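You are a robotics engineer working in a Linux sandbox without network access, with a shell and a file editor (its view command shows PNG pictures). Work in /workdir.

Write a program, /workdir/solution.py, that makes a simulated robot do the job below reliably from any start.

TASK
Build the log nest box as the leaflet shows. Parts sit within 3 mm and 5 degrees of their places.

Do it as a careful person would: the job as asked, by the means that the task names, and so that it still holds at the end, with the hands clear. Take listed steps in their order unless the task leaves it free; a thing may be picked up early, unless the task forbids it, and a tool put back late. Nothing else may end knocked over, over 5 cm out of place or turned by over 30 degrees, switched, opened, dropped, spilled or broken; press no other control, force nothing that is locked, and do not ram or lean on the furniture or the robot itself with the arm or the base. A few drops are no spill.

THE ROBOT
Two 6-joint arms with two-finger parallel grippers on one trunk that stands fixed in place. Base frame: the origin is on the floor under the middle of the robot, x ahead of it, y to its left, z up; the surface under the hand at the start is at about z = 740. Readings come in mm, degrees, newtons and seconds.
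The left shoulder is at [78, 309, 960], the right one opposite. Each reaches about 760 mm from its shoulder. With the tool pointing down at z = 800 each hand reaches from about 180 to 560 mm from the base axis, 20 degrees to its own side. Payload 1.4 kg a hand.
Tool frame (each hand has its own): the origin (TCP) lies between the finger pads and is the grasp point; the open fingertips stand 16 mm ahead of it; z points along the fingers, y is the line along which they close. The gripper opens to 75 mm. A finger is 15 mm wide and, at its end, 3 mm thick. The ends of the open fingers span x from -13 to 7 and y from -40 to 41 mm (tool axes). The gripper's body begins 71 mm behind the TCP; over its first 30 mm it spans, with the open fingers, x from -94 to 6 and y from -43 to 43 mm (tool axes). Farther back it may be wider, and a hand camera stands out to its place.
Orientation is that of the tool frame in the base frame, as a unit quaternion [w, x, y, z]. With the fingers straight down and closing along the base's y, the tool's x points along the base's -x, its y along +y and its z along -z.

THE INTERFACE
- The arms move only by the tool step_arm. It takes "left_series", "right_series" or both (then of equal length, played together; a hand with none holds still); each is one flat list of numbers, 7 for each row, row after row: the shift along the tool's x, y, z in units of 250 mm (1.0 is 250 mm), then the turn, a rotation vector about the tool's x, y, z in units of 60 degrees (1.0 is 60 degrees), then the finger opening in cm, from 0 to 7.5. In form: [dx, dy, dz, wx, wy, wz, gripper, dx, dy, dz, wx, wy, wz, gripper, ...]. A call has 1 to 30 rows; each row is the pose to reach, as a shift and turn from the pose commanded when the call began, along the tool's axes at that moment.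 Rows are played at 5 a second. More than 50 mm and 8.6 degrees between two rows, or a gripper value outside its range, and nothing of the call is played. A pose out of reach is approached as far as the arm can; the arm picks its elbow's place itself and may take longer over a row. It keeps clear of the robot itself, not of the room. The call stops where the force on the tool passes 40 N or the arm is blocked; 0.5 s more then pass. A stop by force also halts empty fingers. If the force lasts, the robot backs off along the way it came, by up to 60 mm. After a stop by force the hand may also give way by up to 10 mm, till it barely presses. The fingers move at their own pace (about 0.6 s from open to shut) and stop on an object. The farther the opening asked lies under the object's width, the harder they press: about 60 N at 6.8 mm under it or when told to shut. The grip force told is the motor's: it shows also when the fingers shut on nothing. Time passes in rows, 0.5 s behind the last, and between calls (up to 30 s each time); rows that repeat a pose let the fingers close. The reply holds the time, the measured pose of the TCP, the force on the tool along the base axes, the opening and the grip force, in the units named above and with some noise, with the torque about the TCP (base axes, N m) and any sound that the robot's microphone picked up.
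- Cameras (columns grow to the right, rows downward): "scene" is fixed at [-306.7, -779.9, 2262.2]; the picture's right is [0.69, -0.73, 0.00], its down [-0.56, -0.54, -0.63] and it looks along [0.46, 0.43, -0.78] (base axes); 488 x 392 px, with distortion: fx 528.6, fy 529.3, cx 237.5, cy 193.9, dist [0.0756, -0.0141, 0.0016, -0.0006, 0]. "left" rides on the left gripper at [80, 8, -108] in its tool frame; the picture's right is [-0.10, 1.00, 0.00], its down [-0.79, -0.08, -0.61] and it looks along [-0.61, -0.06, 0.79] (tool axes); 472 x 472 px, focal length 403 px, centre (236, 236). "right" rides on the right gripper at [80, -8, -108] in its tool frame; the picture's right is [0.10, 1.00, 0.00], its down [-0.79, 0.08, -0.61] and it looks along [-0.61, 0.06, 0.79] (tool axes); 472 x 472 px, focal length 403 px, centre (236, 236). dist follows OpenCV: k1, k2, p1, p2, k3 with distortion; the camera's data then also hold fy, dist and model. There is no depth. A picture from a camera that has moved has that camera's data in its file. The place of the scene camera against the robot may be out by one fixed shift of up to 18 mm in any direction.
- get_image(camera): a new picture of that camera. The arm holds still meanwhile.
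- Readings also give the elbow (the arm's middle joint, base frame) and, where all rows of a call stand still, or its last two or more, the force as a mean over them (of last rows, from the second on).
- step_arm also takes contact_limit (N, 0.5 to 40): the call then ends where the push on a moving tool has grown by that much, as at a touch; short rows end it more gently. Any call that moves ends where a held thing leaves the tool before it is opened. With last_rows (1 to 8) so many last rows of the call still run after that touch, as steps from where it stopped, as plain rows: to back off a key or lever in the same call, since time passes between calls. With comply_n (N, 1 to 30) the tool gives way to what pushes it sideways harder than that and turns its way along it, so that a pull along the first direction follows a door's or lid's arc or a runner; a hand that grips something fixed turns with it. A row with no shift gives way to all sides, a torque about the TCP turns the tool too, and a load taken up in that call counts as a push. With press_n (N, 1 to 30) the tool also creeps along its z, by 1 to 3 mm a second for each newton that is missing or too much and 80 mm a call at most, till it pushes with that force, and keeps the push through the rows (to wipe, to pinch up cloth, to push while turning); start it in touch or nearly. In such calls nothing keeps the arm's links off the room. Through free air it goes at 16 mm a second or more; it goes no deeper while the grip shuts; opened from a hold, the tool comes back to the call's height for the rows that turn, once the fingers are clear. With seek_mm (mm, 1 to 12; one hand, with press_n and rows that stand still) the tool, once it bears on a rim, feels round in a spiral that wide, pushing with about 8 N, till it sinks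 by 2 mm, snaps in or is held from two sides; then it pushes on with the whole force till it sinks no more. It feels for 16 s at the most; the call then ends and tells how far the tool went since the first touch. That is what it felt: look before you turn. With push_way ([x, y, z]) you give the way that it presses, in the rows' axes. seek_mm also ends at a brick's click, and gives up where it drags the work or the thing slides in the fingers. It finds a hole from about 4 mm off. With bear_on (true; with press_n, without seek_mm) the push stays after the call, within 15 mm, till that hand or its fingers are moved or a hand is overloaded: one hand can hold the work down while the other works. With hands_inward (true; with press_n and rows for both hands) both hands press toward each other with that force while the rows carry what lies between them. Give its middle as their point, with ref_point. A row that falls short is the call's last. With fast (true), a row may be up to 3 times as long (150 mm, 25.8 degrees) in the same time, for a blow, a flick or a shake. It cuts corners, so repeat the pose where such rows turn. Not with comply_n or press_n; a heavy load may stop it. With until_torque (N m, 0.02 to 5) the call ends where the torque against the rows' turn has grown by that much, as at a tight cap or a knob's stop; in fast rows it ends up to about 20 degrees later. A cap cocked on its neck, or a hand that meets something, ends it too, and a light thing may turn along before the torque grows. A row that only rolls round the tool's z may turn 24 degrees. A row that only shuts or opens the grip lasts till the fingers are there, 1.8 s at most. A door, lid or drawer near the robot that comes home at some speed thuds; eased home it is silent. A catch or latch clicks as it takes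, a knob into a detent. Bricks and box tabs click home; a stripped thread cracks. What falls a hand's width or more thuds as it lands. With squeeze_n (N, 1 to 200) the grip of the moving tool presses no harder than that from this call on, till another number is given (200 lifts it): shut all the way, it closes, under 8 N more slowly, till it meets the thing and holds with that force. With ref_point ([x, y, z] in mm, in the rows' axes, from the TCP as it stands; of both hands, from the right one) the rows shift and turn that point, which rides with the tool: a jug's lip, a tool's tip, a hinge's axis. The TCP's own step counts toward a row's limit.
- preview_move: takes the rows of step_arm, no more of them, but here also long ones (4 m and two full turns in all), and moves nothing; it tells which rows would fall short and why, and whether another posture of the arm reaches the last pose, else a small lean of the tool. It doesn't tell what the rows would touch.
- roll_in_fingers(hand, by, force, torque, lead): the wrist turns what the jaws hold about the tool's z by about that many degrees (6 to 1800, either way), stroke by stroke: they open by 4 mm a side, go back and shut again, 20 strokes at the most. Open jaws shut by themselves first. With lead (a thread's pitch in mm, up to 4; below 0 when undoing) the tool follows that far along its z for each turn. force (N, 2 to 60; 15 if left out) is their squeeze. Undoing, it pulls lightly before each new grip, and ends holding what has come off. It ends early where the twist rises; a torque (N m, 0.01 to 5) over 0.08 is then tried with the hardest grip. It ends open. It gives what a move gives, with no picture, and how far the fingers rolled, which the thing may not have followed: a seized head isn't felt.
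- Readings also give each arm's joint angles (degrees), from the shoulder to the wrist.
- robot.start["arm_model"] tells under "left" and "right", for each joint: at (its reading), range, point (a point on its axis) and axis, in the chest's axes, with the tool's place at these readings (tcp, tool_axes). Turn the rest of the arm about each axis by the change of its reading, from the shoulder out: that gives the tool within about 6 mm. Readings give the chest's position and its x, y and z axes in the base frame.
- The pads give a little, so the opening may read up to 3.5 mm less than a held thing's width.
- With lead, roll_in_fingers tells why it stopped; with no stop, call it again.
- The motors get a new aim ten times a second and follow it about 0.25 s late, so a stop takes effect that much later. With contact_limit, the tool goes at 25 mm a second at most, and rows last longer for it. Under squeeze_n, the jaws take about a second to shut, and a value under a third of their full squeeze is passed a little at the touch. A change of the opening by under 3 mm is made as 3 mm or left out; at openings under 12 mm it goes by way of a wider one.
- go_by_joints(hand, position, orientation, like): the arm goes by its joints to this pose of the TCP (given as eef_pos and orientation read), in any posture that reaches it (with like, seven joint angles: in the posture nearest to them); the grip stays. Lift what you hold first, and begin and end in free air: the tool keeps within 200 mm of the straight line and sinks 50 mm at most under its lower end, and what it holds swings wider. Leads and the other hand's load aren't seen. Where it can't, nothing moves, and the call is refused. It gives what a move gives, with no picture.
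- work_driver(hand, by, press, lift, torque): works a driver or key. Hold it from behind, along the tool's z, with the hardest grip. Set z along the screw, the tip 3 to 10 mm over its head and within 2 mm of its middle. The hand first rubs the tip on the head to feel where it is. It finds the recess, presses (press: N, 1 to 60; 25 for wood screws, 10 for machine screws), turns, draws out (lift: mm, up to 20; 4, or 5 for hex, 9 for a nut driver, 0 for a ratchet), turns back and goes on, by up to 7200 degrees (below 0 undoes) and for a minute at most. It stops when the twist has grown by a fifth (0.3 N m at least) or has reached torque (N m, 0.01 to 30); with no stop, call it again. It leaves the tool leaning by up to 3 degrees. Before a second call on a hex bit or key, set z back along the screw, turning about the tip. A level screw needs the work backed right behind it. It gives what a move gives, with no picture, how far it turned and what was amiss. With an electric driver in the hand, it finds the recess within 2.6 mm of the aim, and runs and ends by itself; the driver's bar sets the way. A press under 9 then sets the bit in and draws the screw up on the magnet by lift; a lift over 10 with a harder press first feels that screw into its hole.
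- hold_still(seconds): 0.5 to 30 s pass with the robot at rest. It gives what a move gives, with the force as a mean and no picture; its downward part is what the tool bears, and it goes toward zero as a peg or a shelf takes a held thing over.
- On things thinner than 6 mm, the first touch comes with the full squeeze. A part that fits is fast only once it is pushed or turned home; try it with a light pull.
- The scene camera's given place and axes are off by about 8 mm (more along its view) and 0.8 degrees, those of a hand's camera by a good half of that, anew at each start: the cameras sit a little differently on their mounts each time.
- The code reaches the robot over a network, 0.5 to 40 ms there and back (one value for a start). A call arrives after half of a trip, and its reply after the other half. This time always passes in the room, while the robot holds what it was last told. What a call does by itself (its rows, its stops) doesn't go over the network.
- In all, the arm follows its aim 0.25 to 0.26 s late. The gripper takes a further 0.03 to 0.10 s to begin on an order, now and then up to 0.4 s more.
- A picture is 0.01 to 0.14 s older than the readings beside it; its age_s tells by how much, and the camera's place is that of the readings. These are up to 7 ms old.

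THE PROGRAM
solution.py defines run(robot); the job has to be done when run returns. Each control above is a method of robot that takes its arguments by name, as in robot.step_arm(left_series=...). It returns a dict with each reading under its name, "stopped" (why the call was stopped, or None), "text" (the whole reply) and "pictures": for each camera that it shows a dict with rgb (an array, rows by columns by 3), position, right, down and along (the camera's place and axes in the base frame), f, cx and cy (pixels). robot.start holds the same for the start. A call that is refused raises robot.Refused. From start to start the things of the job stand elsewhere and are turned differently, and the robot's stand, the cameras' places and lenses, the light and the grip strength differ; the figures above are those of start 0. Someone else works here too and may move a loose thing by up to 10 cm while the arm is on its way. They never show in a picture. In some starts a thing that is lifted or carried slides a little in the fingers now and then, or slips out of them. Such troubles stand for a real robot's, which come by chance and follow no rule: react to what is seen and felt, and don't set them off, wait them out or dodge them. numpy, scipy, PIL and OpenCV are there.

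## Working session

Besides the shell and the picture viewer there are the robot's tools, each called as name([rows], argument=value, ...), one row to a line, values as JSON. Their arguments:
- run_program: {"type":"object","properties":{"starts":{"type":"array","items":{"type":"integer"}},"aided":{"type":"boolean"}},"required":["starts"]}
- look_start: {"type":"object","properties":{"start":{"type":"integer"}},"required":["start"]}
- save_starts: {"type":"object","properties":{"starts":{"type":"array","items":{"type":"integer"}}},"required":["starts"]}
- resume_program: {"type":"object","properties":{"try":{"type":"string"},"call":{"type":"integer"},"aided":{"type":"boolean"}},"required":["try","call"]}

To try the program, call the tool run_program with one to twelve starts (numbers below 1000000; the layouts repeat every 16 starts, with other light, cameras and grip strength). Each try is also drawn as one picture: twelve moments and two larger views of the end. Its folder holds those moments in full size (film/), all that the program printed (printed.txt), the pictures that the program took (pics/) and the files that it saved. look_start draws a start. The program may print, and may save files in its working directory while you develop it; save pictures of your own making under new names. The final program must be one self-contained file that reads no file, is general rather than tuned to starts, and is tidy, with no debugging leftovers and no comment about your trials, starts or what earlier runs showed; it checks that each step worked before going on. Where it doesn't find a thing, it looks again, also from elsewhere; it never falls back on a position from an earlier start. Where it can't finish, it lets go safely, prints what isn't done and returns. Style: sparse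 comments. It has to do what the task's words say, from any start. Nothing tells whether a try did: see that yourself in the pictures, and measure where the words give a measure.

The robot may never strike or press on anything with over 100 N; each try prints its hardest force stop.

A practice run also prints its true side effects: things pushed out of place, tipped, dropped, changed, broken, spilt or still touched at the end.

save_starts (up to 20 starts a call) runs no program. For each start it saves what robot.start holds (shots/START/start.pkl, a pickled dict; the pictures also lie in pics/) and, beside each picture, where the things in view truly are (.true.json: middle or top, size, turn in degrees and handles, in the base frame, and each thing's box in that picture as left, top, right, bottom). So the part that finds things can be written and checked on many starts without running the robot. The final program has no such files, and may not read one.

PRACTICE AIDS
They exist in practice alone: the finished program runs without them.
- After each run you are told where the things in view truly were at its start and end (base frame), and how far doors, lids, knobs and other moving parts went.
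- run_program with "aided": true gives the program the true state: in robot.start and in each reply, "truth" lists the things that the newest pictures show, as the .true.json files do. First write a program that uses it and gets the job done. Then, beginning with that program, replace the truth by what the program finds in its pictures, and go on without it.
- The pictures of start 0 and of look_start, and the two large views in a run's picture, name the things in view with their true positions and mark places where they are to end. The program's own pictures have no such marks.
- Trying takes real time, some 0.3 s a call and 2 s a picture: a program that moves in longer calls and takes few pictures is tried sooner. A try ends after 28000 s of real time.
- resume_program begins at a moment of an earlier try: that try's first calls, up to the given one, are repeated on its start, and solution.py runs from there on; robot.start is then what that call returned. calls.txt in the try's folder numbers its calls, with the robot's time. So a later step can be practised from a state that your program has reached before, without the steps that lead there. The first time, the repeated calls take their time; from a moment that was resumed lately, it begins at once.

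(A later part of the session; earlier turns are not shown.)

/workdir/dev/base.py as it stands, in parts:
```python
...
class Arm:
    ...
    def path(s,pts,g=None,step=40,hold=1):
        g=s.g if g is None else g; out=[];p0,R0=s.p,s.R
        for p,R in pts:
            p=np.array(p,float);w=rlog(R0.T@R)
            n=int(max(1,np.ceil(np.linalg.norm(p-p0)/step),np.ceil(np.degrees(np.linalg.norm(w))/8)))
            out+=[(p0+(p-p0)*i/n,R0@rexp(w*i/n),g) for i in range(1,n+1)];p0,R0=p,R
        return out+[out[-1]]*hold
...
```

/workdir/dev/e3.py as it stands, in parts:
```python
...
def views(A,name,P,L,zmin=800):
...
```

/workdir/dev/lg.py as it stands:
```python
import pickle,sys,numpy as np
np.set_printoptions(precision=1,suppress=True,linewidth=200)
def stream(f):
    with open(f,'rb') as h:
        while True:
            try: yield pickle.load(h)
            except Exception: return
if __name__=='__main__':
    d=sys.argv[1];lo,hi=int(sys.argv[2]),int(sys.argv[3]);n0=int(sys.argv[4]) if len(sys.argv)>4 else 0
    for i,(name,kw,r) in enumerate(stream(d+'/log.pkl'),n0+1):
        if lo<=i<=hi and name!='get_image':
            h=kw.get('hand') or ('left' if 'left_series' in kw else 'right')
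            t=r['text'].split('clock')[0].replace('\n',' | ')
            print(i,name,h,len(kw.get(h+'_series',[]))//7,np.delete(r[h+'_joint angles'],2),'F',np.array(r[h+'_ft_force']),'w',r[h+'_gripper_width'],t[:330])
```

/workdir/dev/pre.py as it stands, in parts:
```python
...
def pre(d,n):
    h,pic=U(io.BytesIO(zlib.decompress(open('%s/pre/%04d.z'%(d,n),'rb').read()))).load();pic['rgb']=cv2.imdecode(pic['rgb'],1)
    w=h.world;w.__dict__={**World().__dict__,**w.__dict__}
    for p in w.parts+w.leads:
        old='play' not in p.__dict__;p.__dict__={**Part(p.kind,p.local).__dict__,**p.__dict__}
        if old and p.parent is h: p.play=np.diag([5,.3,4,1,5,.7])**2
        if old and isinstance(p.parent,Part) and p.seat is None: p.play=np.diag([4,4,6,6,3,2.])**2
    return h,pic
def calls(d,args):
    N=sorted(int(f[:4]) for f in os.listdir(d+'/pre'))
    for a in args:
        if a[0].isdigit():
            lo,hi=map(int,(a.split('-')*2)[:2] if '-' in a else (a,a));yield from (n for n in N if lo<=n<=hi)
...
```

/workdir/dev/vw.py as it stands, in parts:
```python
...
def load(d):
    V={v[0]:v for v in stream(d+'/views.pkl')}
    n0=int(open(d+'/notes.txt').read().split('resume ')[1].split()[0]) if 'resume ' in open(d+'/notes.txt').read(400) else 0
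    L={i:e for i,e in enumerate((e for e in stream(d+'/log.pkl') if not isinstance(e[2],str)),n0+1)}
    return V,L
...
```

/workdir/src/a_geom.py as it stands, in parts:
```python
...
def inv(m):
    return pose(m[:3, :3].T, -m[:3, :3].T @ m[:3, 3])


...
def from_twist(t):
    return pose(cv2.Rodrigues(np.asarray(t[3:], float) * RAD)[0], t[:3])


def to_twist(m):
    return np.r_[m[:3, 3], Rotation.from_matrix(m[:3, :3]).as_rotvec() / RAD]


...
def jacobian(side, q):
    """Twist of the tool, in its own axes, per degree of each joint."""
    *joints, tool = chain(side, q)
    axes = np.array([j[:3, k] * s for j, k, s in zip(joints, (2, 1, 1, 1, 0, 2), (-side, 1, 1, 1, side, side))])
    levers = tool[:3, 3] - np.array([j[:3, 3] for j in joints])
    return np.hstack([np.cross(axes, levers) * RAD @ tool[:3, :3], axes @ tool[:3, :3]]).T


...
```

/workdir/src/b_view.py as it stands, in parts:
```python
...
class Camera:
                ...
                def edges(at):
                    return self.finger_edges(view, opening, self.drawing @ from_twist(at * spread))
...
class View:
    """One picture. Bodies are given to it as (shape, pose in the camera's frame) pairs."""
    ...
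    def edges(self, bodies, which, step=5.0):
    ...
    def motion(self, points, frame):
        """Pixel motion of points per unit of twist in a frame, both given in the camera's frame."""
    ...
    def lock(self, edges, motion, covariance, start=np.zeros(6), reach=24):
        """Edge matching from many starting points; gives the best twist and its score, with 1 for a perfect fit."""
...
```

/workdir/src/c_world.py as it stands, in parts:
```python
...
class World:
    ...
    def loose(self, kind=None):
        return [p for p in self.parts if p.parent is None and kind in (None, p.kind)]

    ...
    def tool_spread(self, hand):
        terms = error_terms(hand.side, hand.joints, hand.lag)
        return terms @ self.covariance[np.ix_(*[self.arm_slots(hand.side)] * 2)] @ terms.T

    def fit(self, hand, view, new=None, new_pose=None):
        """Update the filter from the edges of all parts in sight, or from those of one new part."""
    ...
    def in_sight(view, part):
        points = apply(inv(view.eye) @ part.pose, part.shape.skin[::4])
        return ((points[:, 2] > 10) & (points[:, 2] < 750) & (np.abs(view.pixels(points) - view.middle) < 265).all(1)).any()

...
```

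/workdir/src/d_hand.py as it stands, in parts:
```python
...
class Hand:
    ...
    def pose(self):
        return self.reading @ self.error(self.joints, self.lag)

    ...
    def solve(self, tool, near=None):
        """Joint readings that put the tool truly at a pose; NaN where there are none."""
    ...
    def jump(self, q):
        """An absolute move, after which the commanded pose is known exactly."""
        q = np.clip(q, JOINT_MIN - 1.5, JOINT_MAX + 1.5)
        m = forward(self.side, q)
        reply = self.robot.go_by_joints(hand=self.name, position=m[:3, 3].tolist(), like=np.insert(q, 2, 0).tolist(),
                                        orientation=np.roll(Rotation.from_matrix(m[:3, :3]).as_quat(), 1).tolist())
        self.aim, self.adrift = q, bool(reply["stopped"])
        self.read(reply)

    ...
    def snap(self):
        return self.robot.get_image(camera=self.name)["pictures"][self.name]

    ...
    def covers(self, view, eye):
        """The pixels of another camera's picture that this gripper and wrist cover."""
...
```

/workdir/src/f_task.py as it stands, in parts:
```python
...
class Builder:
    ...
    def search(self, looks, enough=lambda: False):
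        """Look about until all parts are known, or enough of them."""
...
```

View /workdir/v/a.png

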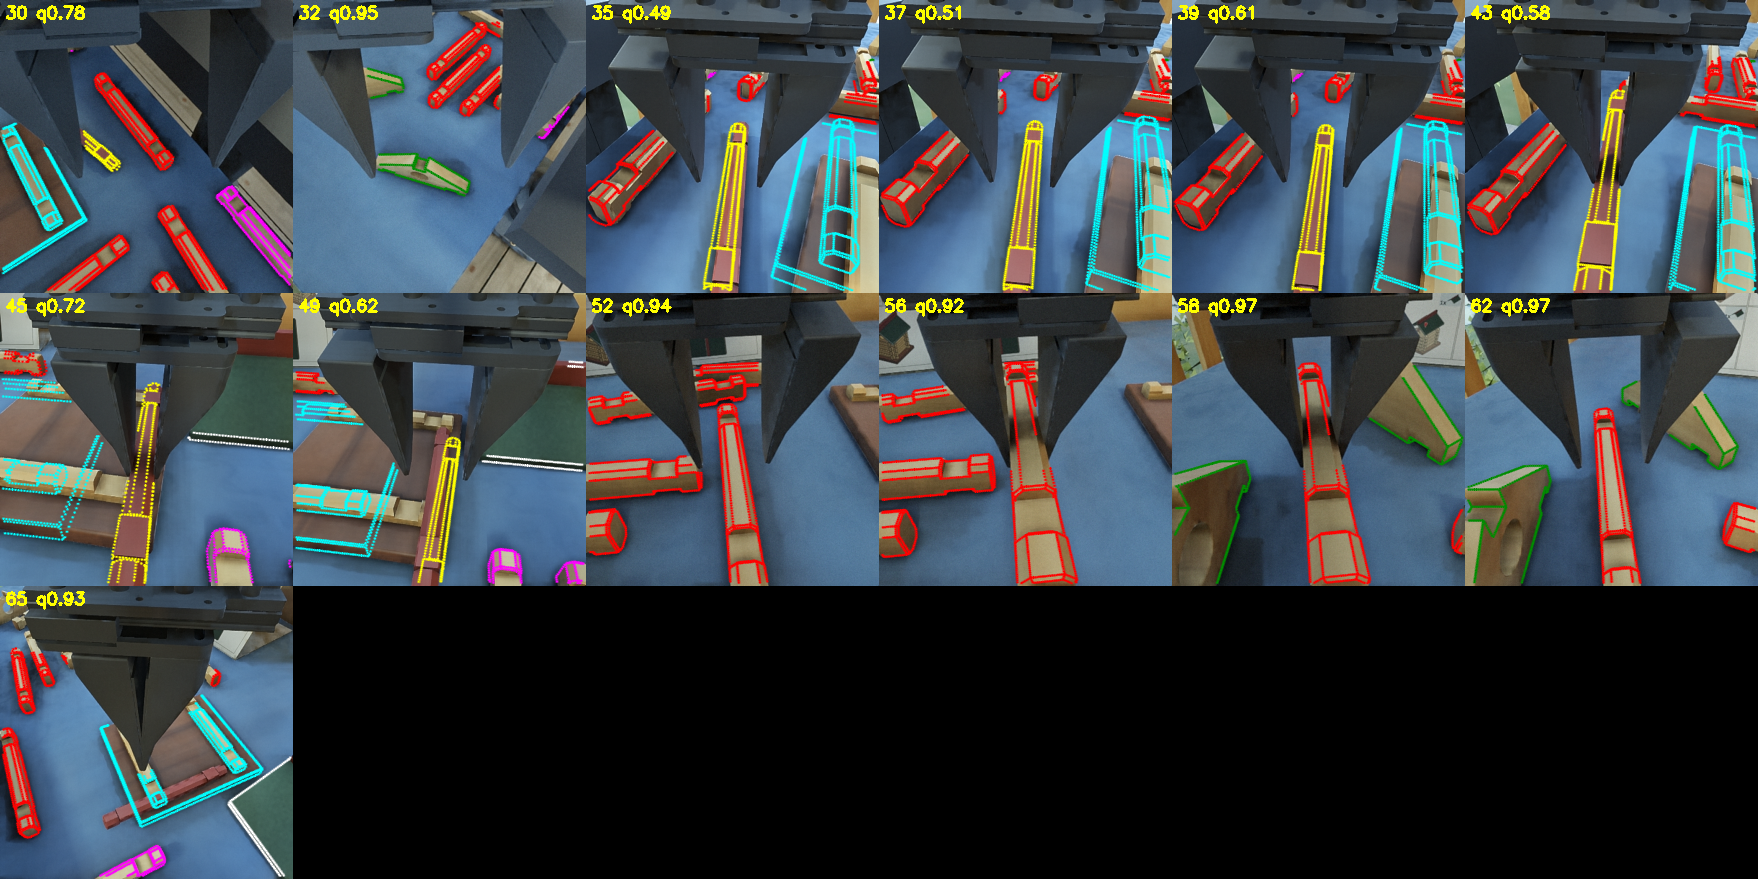

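```bash
cd /workdir && sed -n '1,20p;86,235p' src/a_geom.py; grep -h "^19[0-3] \|^34[0-9] " runs/012_start7/notes.txt runs/012_start3/notes.txt | cut -c1-120 | grep -v "checkp\|sits\|released" | sed -n '1,4p;14,30p'
```

```text
"""Builds the log nest box with two arms, guided by the hand cameras.

Lengths are in mm and angles in degrees. Poses are 4 x 4 matrices.
"""
import itertools

import cv2
import numpy as np
from scipy.spatial import ConvexHull
from scipy.spatial.transform import Rotation

cv2.setNumThreads(1)
RNG = np.random.default_rng(0)
RAD = np.pi / 180
TABLE = 740.0
SIDE = {"left": 1, "right": -1}


# ---------------------------------------------------------------- poses


DOWN = np.diag([-1.0, 1, -1, 1])
FOREARM, FOREARM_BEND = np.hypot(245, 60), np.arctan2(60, 245) / RAD
JOINT_MIN = np.array([-100, -40, 24, -84, 15, -113.0])
JOINT_MAX = np.array([68, 112, 160, 85, 165, 113.0])


def axis_of(side):
    return np.array([60.0, 300 * side, 960])


def chain(side, q):
    """Frames of the six joints and of the tool."""
    j1 = pose(None, axis_of(side)) @ turn("z", -q[0] * side)
    j2 = j1 @ shift(20) @ turn("y", q[1])
    j3 = j2 @ shift(z=264) @ turn("y", q[2] - 90)
    j4 = j3 @ shift(245, 0, 60) @ turn("y", q[3] - 90)
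    j5 = j4 @ shift(z=-74) @ turn("x", (q[4] - 90) * side)
    j6 = j5 @ turn("z", q[5] * side)
    return j1, j2, j3, j4, j5, j6, j6 @ DOWN @ shift(44, 0, 166.3)


def forward(side, q):
    return chain(side, q)[6]


def jacobian(side, q):
    """Twist of the tool, in its own axes, per degree of each joint."""
    *joints, tool = chain(side, q)
    axes = np.array([j[:3, k] * s for j, k, s in zip(joints, (2, 1, 1, 1, 0, 2), (-side, 1, 1, 1, side, side))])
    levers = tool[:3, 3] - np.array([j[:3, 3] for j in joints])
    return np.hstack([np.cross(axes, levers) * RAD @ tool[:3, :3], axes @ tool[:3, :3]]).T


def inverse(side, tool):
    """Joint angles for one tool pose or a stack of them; NaN where out of reach."""
    w = tool[..., :3, 3] - 44 * tool[..., :3, 0] - 166.3 * tool[..., :3, 2] - axis_of(side)
    swing = np.arctan2(w[..., 1], w[..., 0])
    c, s, r = np.cos(swing)[..., None], np.sin(swing)[..., None], tool[..., :3, :3] * [-1, 1, -1]
    out, across = c * r[..., 0, :] + s * r[..., 1, :], c * r[..., 1, :] - s * r[..., 0, :]
    pitch = np.arctan2(out[..., 2], r[..., 2, 2])
    x, z = np.hypot(w[..., 0], w[..., 1]) - 20 + 74 * np.sin(pitch), w[..., 2] + 74 * np.cos(pitch)
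    cosine = (x * x + z * z - 264 ** 2 - FOREARM ** 2) / (2 * 264 * FOREARM)
    bend = np.where(np.abs(cosine) < 1, np.arccos(np.clip(cosine, -1, 1)), np.nan)
    q2 = (np.arctan2(x, z) - np.arctan2(FOREARM * np.sin(bend), 264 + FOREARM * cosine)) / RAD
    q3 = bend / RAD + FOREARM_BEND
    return np.stack([-swing * side / RAD, q2, q3, 180 + pitch / RAD - q2 - q3,
                     90 - np.arcsin(np.clip(across[..., 2], -1, 1)) * side / RAD,
                     np.arctan2(across[..., 0], across[..., 1]) * side / RAD], -1)


def joint_room(q):
    """Degrees left to the nearest joint limit; negative where out of reach."""
    return np.nan_to_num(np.minimum(q - JOINT_MIN, JOINT_MAX - q).min(-1), nan=-99)


# ---------------------------------------------------------------- shapes of the parts

BLUE, WOOD, BROWN, RED, GREEN, OTHER = range(6)
LONG_NOTCH, SHORT_NOTCH, NOTCH_WIDTH = 62.0, 52.0, 19.2


def planes_of(hull):
    return hull.equations[np.unique(hull.equations.round(4) + 0.0, axis=0, return_index=True)[1]]


class Shape:
    """A part as coloured convex pieces: x along it, z up from its underside."""

    def __init__(self, pieces):
        self.pieces, edges = [], []
        for colour, corners in pieces:
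            hull = ConvexHull(corners)
            self.pieces.append((colour, corners, planes_of(hull)))
            normal = hull.equations[:, :3]
            for f, neighbours in enumerate(hull.neighbors):
                for k, g in enumerate(neighbours):
                    if g > f and normal[f] @ normal[g] < 0.97:
                        edges.append([*corners[np.delete(hull.simplices[f], k)], normal[f], normal[g]])
        self.edges = np.array(edges)
        hull = ConvexHull(np.vstack([corners for _, corners in pieces]))
        self.corners, self.hull = hull.points[hull.vertices], planes_of(hull)
        self.size = np.ptp(self.corners, axis=0)
        self.centre = np.array([0, 0, self.size[2] / 2])
        length = norm(self.edges[:, 1] - self.edges[:, 0])
        picks = self.edges[RNG.choice(len(length), 150, p=length / length.sum())]
        along = RNG.random((150, 1))
        skin, outward = picks[:, 0] * along + picks[:, 1] * (1 - along), picks[:, 2] + picks[:, 3]
        outward /= norm(outward)[:, None]
        self.skin = np.vstack([self.corners, skin])
        self.inner = (skin - 3 * outward)[:70]
        depth = [(self.inner @ planes[:, :3].T + planes[:, 3]).max(1) for _, _, planes in self.pieces]
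        self.inner_colour = np.array([colour for colour, _ in pieces])[np.argmin(depth, 0)]
        outer = skin + 5 * outward
        self.outer = np.maximum(outer[self.distance(outer) > 2.5][:50], [-999, -999, 0])

    def distance(self, points):
        return (points @ self.hull[:, :3].T + self.hull[:, 3]).max(-1)


def box(xs, ys, zs):
    return np.array(list(itertools.product(xs, ys, zs)), float)


def bar(start, end, width=18.0, height=28.0):
    """A piece of a log: eight-sided, with bevelled ends."""
    rim = np.array([(width / 2, height / 2 - 4), (width / 2 - 4, height / 2)])
    rings = [(x, rim) for x in (start + 1.05, end - 1.05)] + [(x, rim * (1 - 2 / np.array([width, height]))) for x in (start, end)]
    return np.array([(x, s * y, height / 2 + t * z) for x, ring in rings for y, z in ring for s in (-1, 1) for t in (-1, 1)])


def both_ends(*pieces):
    return [piece * [s, 1, 1] for piece in pieces for s in (-1, 1)]


def log_pieces(length, notch):
    a, b = notch - NOTCH_WIDTH / 2, notch + NOTCH_WIDTH / 2
    return [bar(-a, a)] + both_ends(bar(b, length / 2), box((a - 1.05, b + 1.05), (-9, 9), (7.3, 20.7)))


def make_shapes():
    a, b = SHORT_NOTCH - NOTCH_WIDTH / 2, SHORT_NOTCH + NOTCH_WIDTH / 2
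    shoulder = np.array([(x, y, z) for x, z in ((8.7, 7), (75, 7), (75, 17.6), (8.7, 64.3)) for y in (-9, 9)], float)
    gable = [box((-a, a), (-9, 9), (0, 7)), box((-8.7, 8.7), (-9, 9), (7, 51.2))]
    gable += both_ends(shoulder, box((b + 0.6, 75), (-9, 9), (0, 7)))
    ridge = [bar(-52.4, 52.4, 14, 17.6)] + both_ends(bar(71.6, 87.5, 14, 17.6), box((52, 72), (-7, 7), (7.4, 17.6)))
    plate = np.vstack([box((-84.9, 84.9), (-94.6, 94.6), (1, 14.9)), box((-83.9, 83.9), (-93.6, 93.6), (0, 15.9))])
    sills = [np.maximum(p - [0, 0, 14], [-999, -999, 0]) + [0, s * LONG_NOTCH, 16]
             for p in log_pieces(150, SHORT_NOTCH) for s in (-1, 1)]
    slope = np.array([(x, y, z) for y, z in ((0, 57.6), (82, 0), (82, 8.7), (0, 65.9)) for x in (-100, 100)], float)
    return {
        "long": Shape([(WOOD, p) for p in log_pieces(175, LONG_NOTCH)]),
        "short": Shape([(WOOD, p) for p in log_pieces(150, SHORT_NOTCH)]),
        "gable": Shape([(WOOD, p) for p in gable]),
        "ridge": Shape([(RED, p) for p in ridge]),
        "floor": Shape([(BROWN, plate)] + [(WOOD, p) for p in sills]),
        "roof": Shape([(RED, box((-100, 100), (-6.9, 6.9), (59.4, 84.8))), (GREEN, slope), (GREEN, slope * [1, -1, 1])]),
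    }


SHAPES = make_shapes()
KIT = {"floor": 1, "long": 8, "short": 6, "gable": 2, "ridge": 1, "roof": 1}


def resting(kind, fallen):
    """Pose of a part that stands, or lies on its side, at the origin of the table."""
    size = SHAPES[kind].size
    return shift(0, size[2] / 2, size[1] / 2) @ turn("x", 90) if fallen else np.eye(4)


190 follow short 0.61 0.65 [-0.7 -0.6  0.2  0.   0.1 -0.2] [-2.6 -0.5  2.2  0.5  1.  -0.1]
190 --- long log 3 plans 4 ('left', array([578. , 137.8, 753.9]), 1.1)
193 approach long miss [-1.   5.7 -1.5 -0.  -0.3  0.3] seen 234 q 0.89 0.94
193 --- long log 3 plans 3 ('left', array([474.5, 344.7, 754. ]), 0.5)
340 --- plain gable plans 1 ('left', array([564.8, 583.5, 772.1]), 1.0)
342 approach gable miss [ 5.7 -1.  -1.8  0.3  0.2  0.3] seen 265 q 1.00 1.00
344 approach gable miss [-2.2 -0.9 -6.9  0.4 -0.5 -0. ] seen 272 q 0.99 0.99
346 approach gable miss [-0.6 -0.5  1.2  0.1 -0.1 -0.1] seen 266 q 1.00 1.00
347 at grasp [ 3.4  0.6  5.1 -0.2  0.7 -0. ]
348 at grasp [ 6.1  1.4  6.4 -0.4  0.8 -0. ]
349 hole [435.2 547.7 772.2] [2.7 3.5]
349 hole [563.9 582.  772.2] [0.  0.9]
349 --- plain gable plans 1 ('left', array([563.9, 582. , 772.2]), 1.8)
```

```bash
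cd /workdir && cat > dev/lq.py <<'E'
import sys;sys.path.insert(0,'/workdir/dev')
from pre import *
lib.note=lambda *a:0
for d in sys.argv[1:]:
    tot=0;out=[]
    for n in calls(d,['0-300']):
        h,pic=pre(d,n);w=h.world;v=View(pic,h.camera,h.opening)
        if not h.other.parked: v.hidden|=h.other.covers(v,h.pose@h.camera.mount)
        w.fit(h,v)
        for p in w.loose():
            tot+=p.seen>20
            if p.seen>20 and p.quality<.45: out.append('%d:%s(%d,%.2f|%.2f)'%(n,p.kind[0],p.seen,p.quality,v.quality))
    print(d,tot,len(out),*out)
E
(python3 dev/lq.py runs/012_start0 runs/012_start3 > /tmp/a.txt &  python3 dev/lq.py runs/012_start7 runs/012_start9 > /tmp/b.txt; wait); cat /tmp/a.txt /tmp/b.txt | cut -c1-1500
```

```text
runs/012_start0 412 4 234:f(111,0.10|0.14) 234:g(49,0.10|0.14) 234:g(46,0.28|0.14) 236:f(264,0.10|0.15)
runs/012_start3 353 0
runs/012_start7 498 0
runs/012_start9 413 6 37:f(357,0.42|0.80) 39:f(486,0.16|0.56) 43:f(478,0.23|0.58) 45:f(331,0.28|0.71) 49:f(373,0.33|0.62) 178:s(23,0.22|0.92)
```

```bash
cd /workdir && grep "^2[23][0-9] " runs/012_start0/notes.txt | cut -c1-130 | tail -16; python3 dev/vw.py runs/012_start0 4 .8 224-240
```

```text
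222 hover [ 2.7  0.2 32.1  2.7 -0.5 32.6] roll -0.5 q 0.76/0.79 261 None
224 above [ 2.3  0.2 14.6  2.3 -0.3 15. ] roll -0.2 q 0.68/0.83 261 None
225 felt [0.2 3.3 6.1 0.2 3.2 6.3] roll 0.8 q 0.68/0.83 261 None
226 down [1.  4.  6.7 1.  3.7 6.8] roll 0.9 q 0.69/0.83 261 None
229 above [ 0.   0.8 20.2  0.   0.9 20.2] roll 0.2 q 0.68/0.84 261 None
230 felt [ 0.3  0.1 -0.3  0.3  0.1 -0.2] roll -0.1 q 0.68/0.84 261 None
231 down [0.3 0.5 0.1 0.3 0.1 0.2] roll 0.0 q 0.69/0.84 261 None
234 released [-0. -0. -0.  0.  0. -0.] roll 0.0 q 0.17/0.24 222 None
236 follow short 0.11 0.18 [-2.2  1.8  0.8 -1.7 -0.1 -0. ] [ 0.1  7.7  8.  -1.1  2.1 -2.4]
238 sits? short log 3 [-0.2  1.4  0.3 -0.2  1.6  0.8] roll 1.4 q 0.88 138
238 checkpoint t=1224 cpu=38 clock=391
238 --- short log 4 plans 3 ('right', array([ 465.2, -304.9,  754. ]), 0.7)
```

View /workdir/v/a.png

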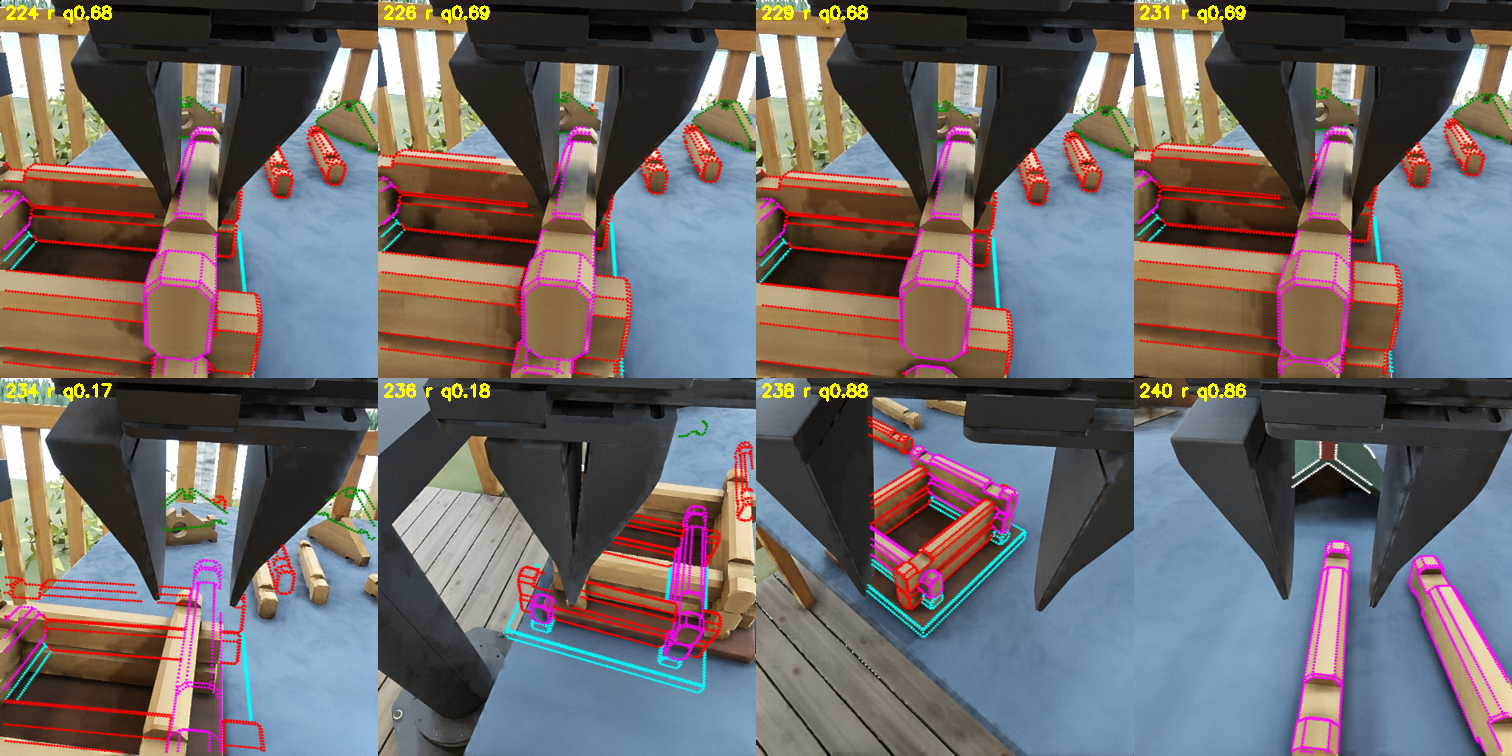

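```bash
cd /workdir && python3 - <<'E'
import sys;sys.path.insert(0,'/workdir/dev')
from pre import *
from vw import load
V,L=load('runs/012_start0')
for n in (231,234,236,238):
    h,pic=pre('runs/012_start0',n)
    cam=pose(np.array([pic['right'],pic['down'],pic['along']]).T,pic['position'])
    print(n,to_twist(inv(h.reading@h.camera.drawing)@cam).round(1),pic.get('age_s'),h.reading[:3,3].round(),h.joints.round(1),(h.aim-h.joints).round(1),h.opening)
for n in range(230,238):
    e=L[n]
    if e[0]!='get_image': print(n,e[0],len(e[1].get('right_series',[]))//7,e[2]['clock'],e[2]['right_ft_force'],e[2]['right_ft_torque'],e[2]['right_joint angles'],e[2]['text'][:150].split('clock')[0].replace('\n',' '))
E
```

```text
231 [ 0.3 -0.3  0.3 -0.   0.  -0. ] 0.027 [502.  22. 818.] [ 32.9  65.7  40.5  60.1  67.5 -56.1] [ 0.  -0.4  0.4 -0.6 -0.1 -0. ] 17.0
234 [ 0.1 -0.8  0.4 -0.   0.2  0. ] 0.021 [499.  20. 861.] [ 33.   69.7  22.4  75.7  67.7 -55.9] [-0.  -0.8  0.  -0.7 -0.2 -0.2] 30.9
236 [ 1.1 -0.   0.9  0.1  0.2  0.1] 0.021 [ 424. -102.  933.] [ 33.3  36.4  66.9  76.9  87.6 -70. ] [ 0.4 -0.9 -0.8  0.8  0.4 -0.2] 0.0
238 [ 0.2 -0.3  0.2 -0.   0.  -0.1] 0.026 [ 308. -121.  934.] [35.9 17.  95.3 67.1 89.5 -2. ] [ 0.4 -0.7  0.2 -0.2  0.5  0.6] 75.1
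230 step_arm 21 382.4 [-4.2, -2.5, -1.1] [0.03, -0.05, 0.02] [32.9, 65.7, 0.0, 40.5, 60.1, 67.5, -56.1] 
232 step_arm 1 383.7 [-1.4, 0.0, -0.2] [-0.02, 0.02, -0.01] [32.9, 65.6, 0.0, 40.5, 60.0, 67.5, -56.0] 
233 step_arm 4 385.0 [-3.6, -2.2, -0.2] [0.03, -0.07, 0.0] [32.9, 70.1, 0.0, 21.7, 76.0, 67.5, -56.0] 
235 step_arm 5 387.8 [-1.1, -0.4, -1.5] [0.02, -0.02, -0.04] [33.4, 36.3, 0.0, 67.0, 76.9, 87.7, -70.0] 
237 step_arm 9 390.6 [2.9, 0.6, 0.3] [-0.02, 0.06, 0.03] [35.9, 17.0, 0.0, 95.2, 67.1, 89.5, -2.1] 
```

```bash
cd /workdir && python3 - <<'E'
import sys;sys.path.insert(0,'/workdir/dev')
from pre import *
lib.note=lambda *a:0
for n in (229,231,234,236,238,240):
    h,pic=pre('runs/012_start0',n);w=h.world;v=View(pic,h.camera,h.opening);m=h.camera.mount;t=h.pose
    print(n,'model err',to_twist(inv(h.reading)@h.pose).round(1),'sd',np.sqrt(np.diag(w.tool_spread(h))).round(1),'lag',h.lag.round(1))
    if n in(234,236):
      for k,sd in enumerate((20,8,3)):
        v.eye=t@m;B=[(p.shape,inv(v.eye)@p.pose) for p in w.parts if w.in_sight(v,p)];e=v.edges(B,range(len(B)));mo=-v.motion(e.points,inv(m));S=np.diag([sd]*3+[sd/6]*3)**2.
        x,s=v.lock(e,mo,S,v.search(e,mo,S,1500),15);t=t@from_twist(x)
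      x=to_twist(inv(h.pose)@t);print('   found',x.round(1),'score %.2f'%s,'joints',np.linalg.solve(jacobian(h.side,h.joints),x).round(2),'world',(t[:3,3]-h.pose[:3,3]).round(1))
E
```

```text
229 model err [-8.6  1.   2.5  1.  -1.1  0.7] sd [1.9 1.9 1.3 0.2 0.2 0.3] lag [ 0.2 -0.2  1.  -0.9 -0.4  0.2]
231 model err [-9.   1.7  2.6  1.  -1.1  0.6] sd [1.8 1.8 1.3 0.2 0.2 0.3] lag [ 0.  -0.1  1.  -1.  -0.1  0.1]
234 model err [-8.9  1.7  3.4  0.9 -1.1  0.7] sd [2.2 2.2 1.8 0.3 0.3 0.3] lag [-0.1 -0.5  1.  -1.  -0.4 -0.3]
   found [-13.1  -8.8 -14.5   2.6  -1.9  -1.4] score 0.66 joints [-0.05 -0.43 -3.01 -0.04 -0.15 -0.16] world [ 9.2  5.4 18.6]
236 model err [-8.1 -1.6  0.5  1.7 -1.1  1.3] sd [2.4 2.4 1.7 0.4 0.3 0.4] lag [ 1.  -0.7 -0.7  1.   1.  -0.4]
   found [10.2 22.1 21.5 -4.2  1.9  0.1] score 0.63 joints [-0.01 -1.36  7.42 -1.43  0.38 -0.06] world [-19.5 -13.3 -22.3]
238 model err [-7.   6.4  0.4 -0.4 -2.3  1.4] sd [2.3 2.2 1.7 0.3 0.3 0.4] lag [ 1.  -0.4  1.  -1.   1.   1. ]
240 model err [-7.9  6.  -0.5 -0.5 -2.1  1.3] sd [2.4 2.3 1.8 0.3 0.3 0.4] lag [-0.5  0.3  0.8 -0.8 -0.   0.3]
```

```bash
cd /workdir && python3 - <<'E'
import sys,glob;sys.path.insert(0,'/workdir/dev')
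from vw import *
for d in sorted(glob.glob('runs/01[012]_*')):
    M={}
    for l in open(d+'/moves.txt'):
        w=l.split();M[int(w[0])]=(w[1],np.array(w[2:],float))
    out=[]
    for e in stream(d+'/views.pkl'):
        k=max([i for i in M if i<e[0] and M[i][0]==e[1]],default=None)
        if k is None: continue
        q=M[k][1][6:12];seen=sum(p[4]>0 for p in e[4])
        if q[2]<27 or 0<e[3]<.4: out.append('%d:%.0f/%.2f'%(e[0],q[2],e[3]))
    print(d[5:],*out[:24])
E
```

```text
010_start0 206:27/0.77 224:26/0.95
010_start1 288:24/0.84 371:99/0.07
010_start3 252:23/0.94
010_start4 232:24/0.59 347:27/0.20
010_start6 451:25/0.87
010_start7 169:24/0.66
011_start6
012_start0 234:22/0.17 236:67/0.18
012_start3 128:26/0.95
012_start7
012_start9
```

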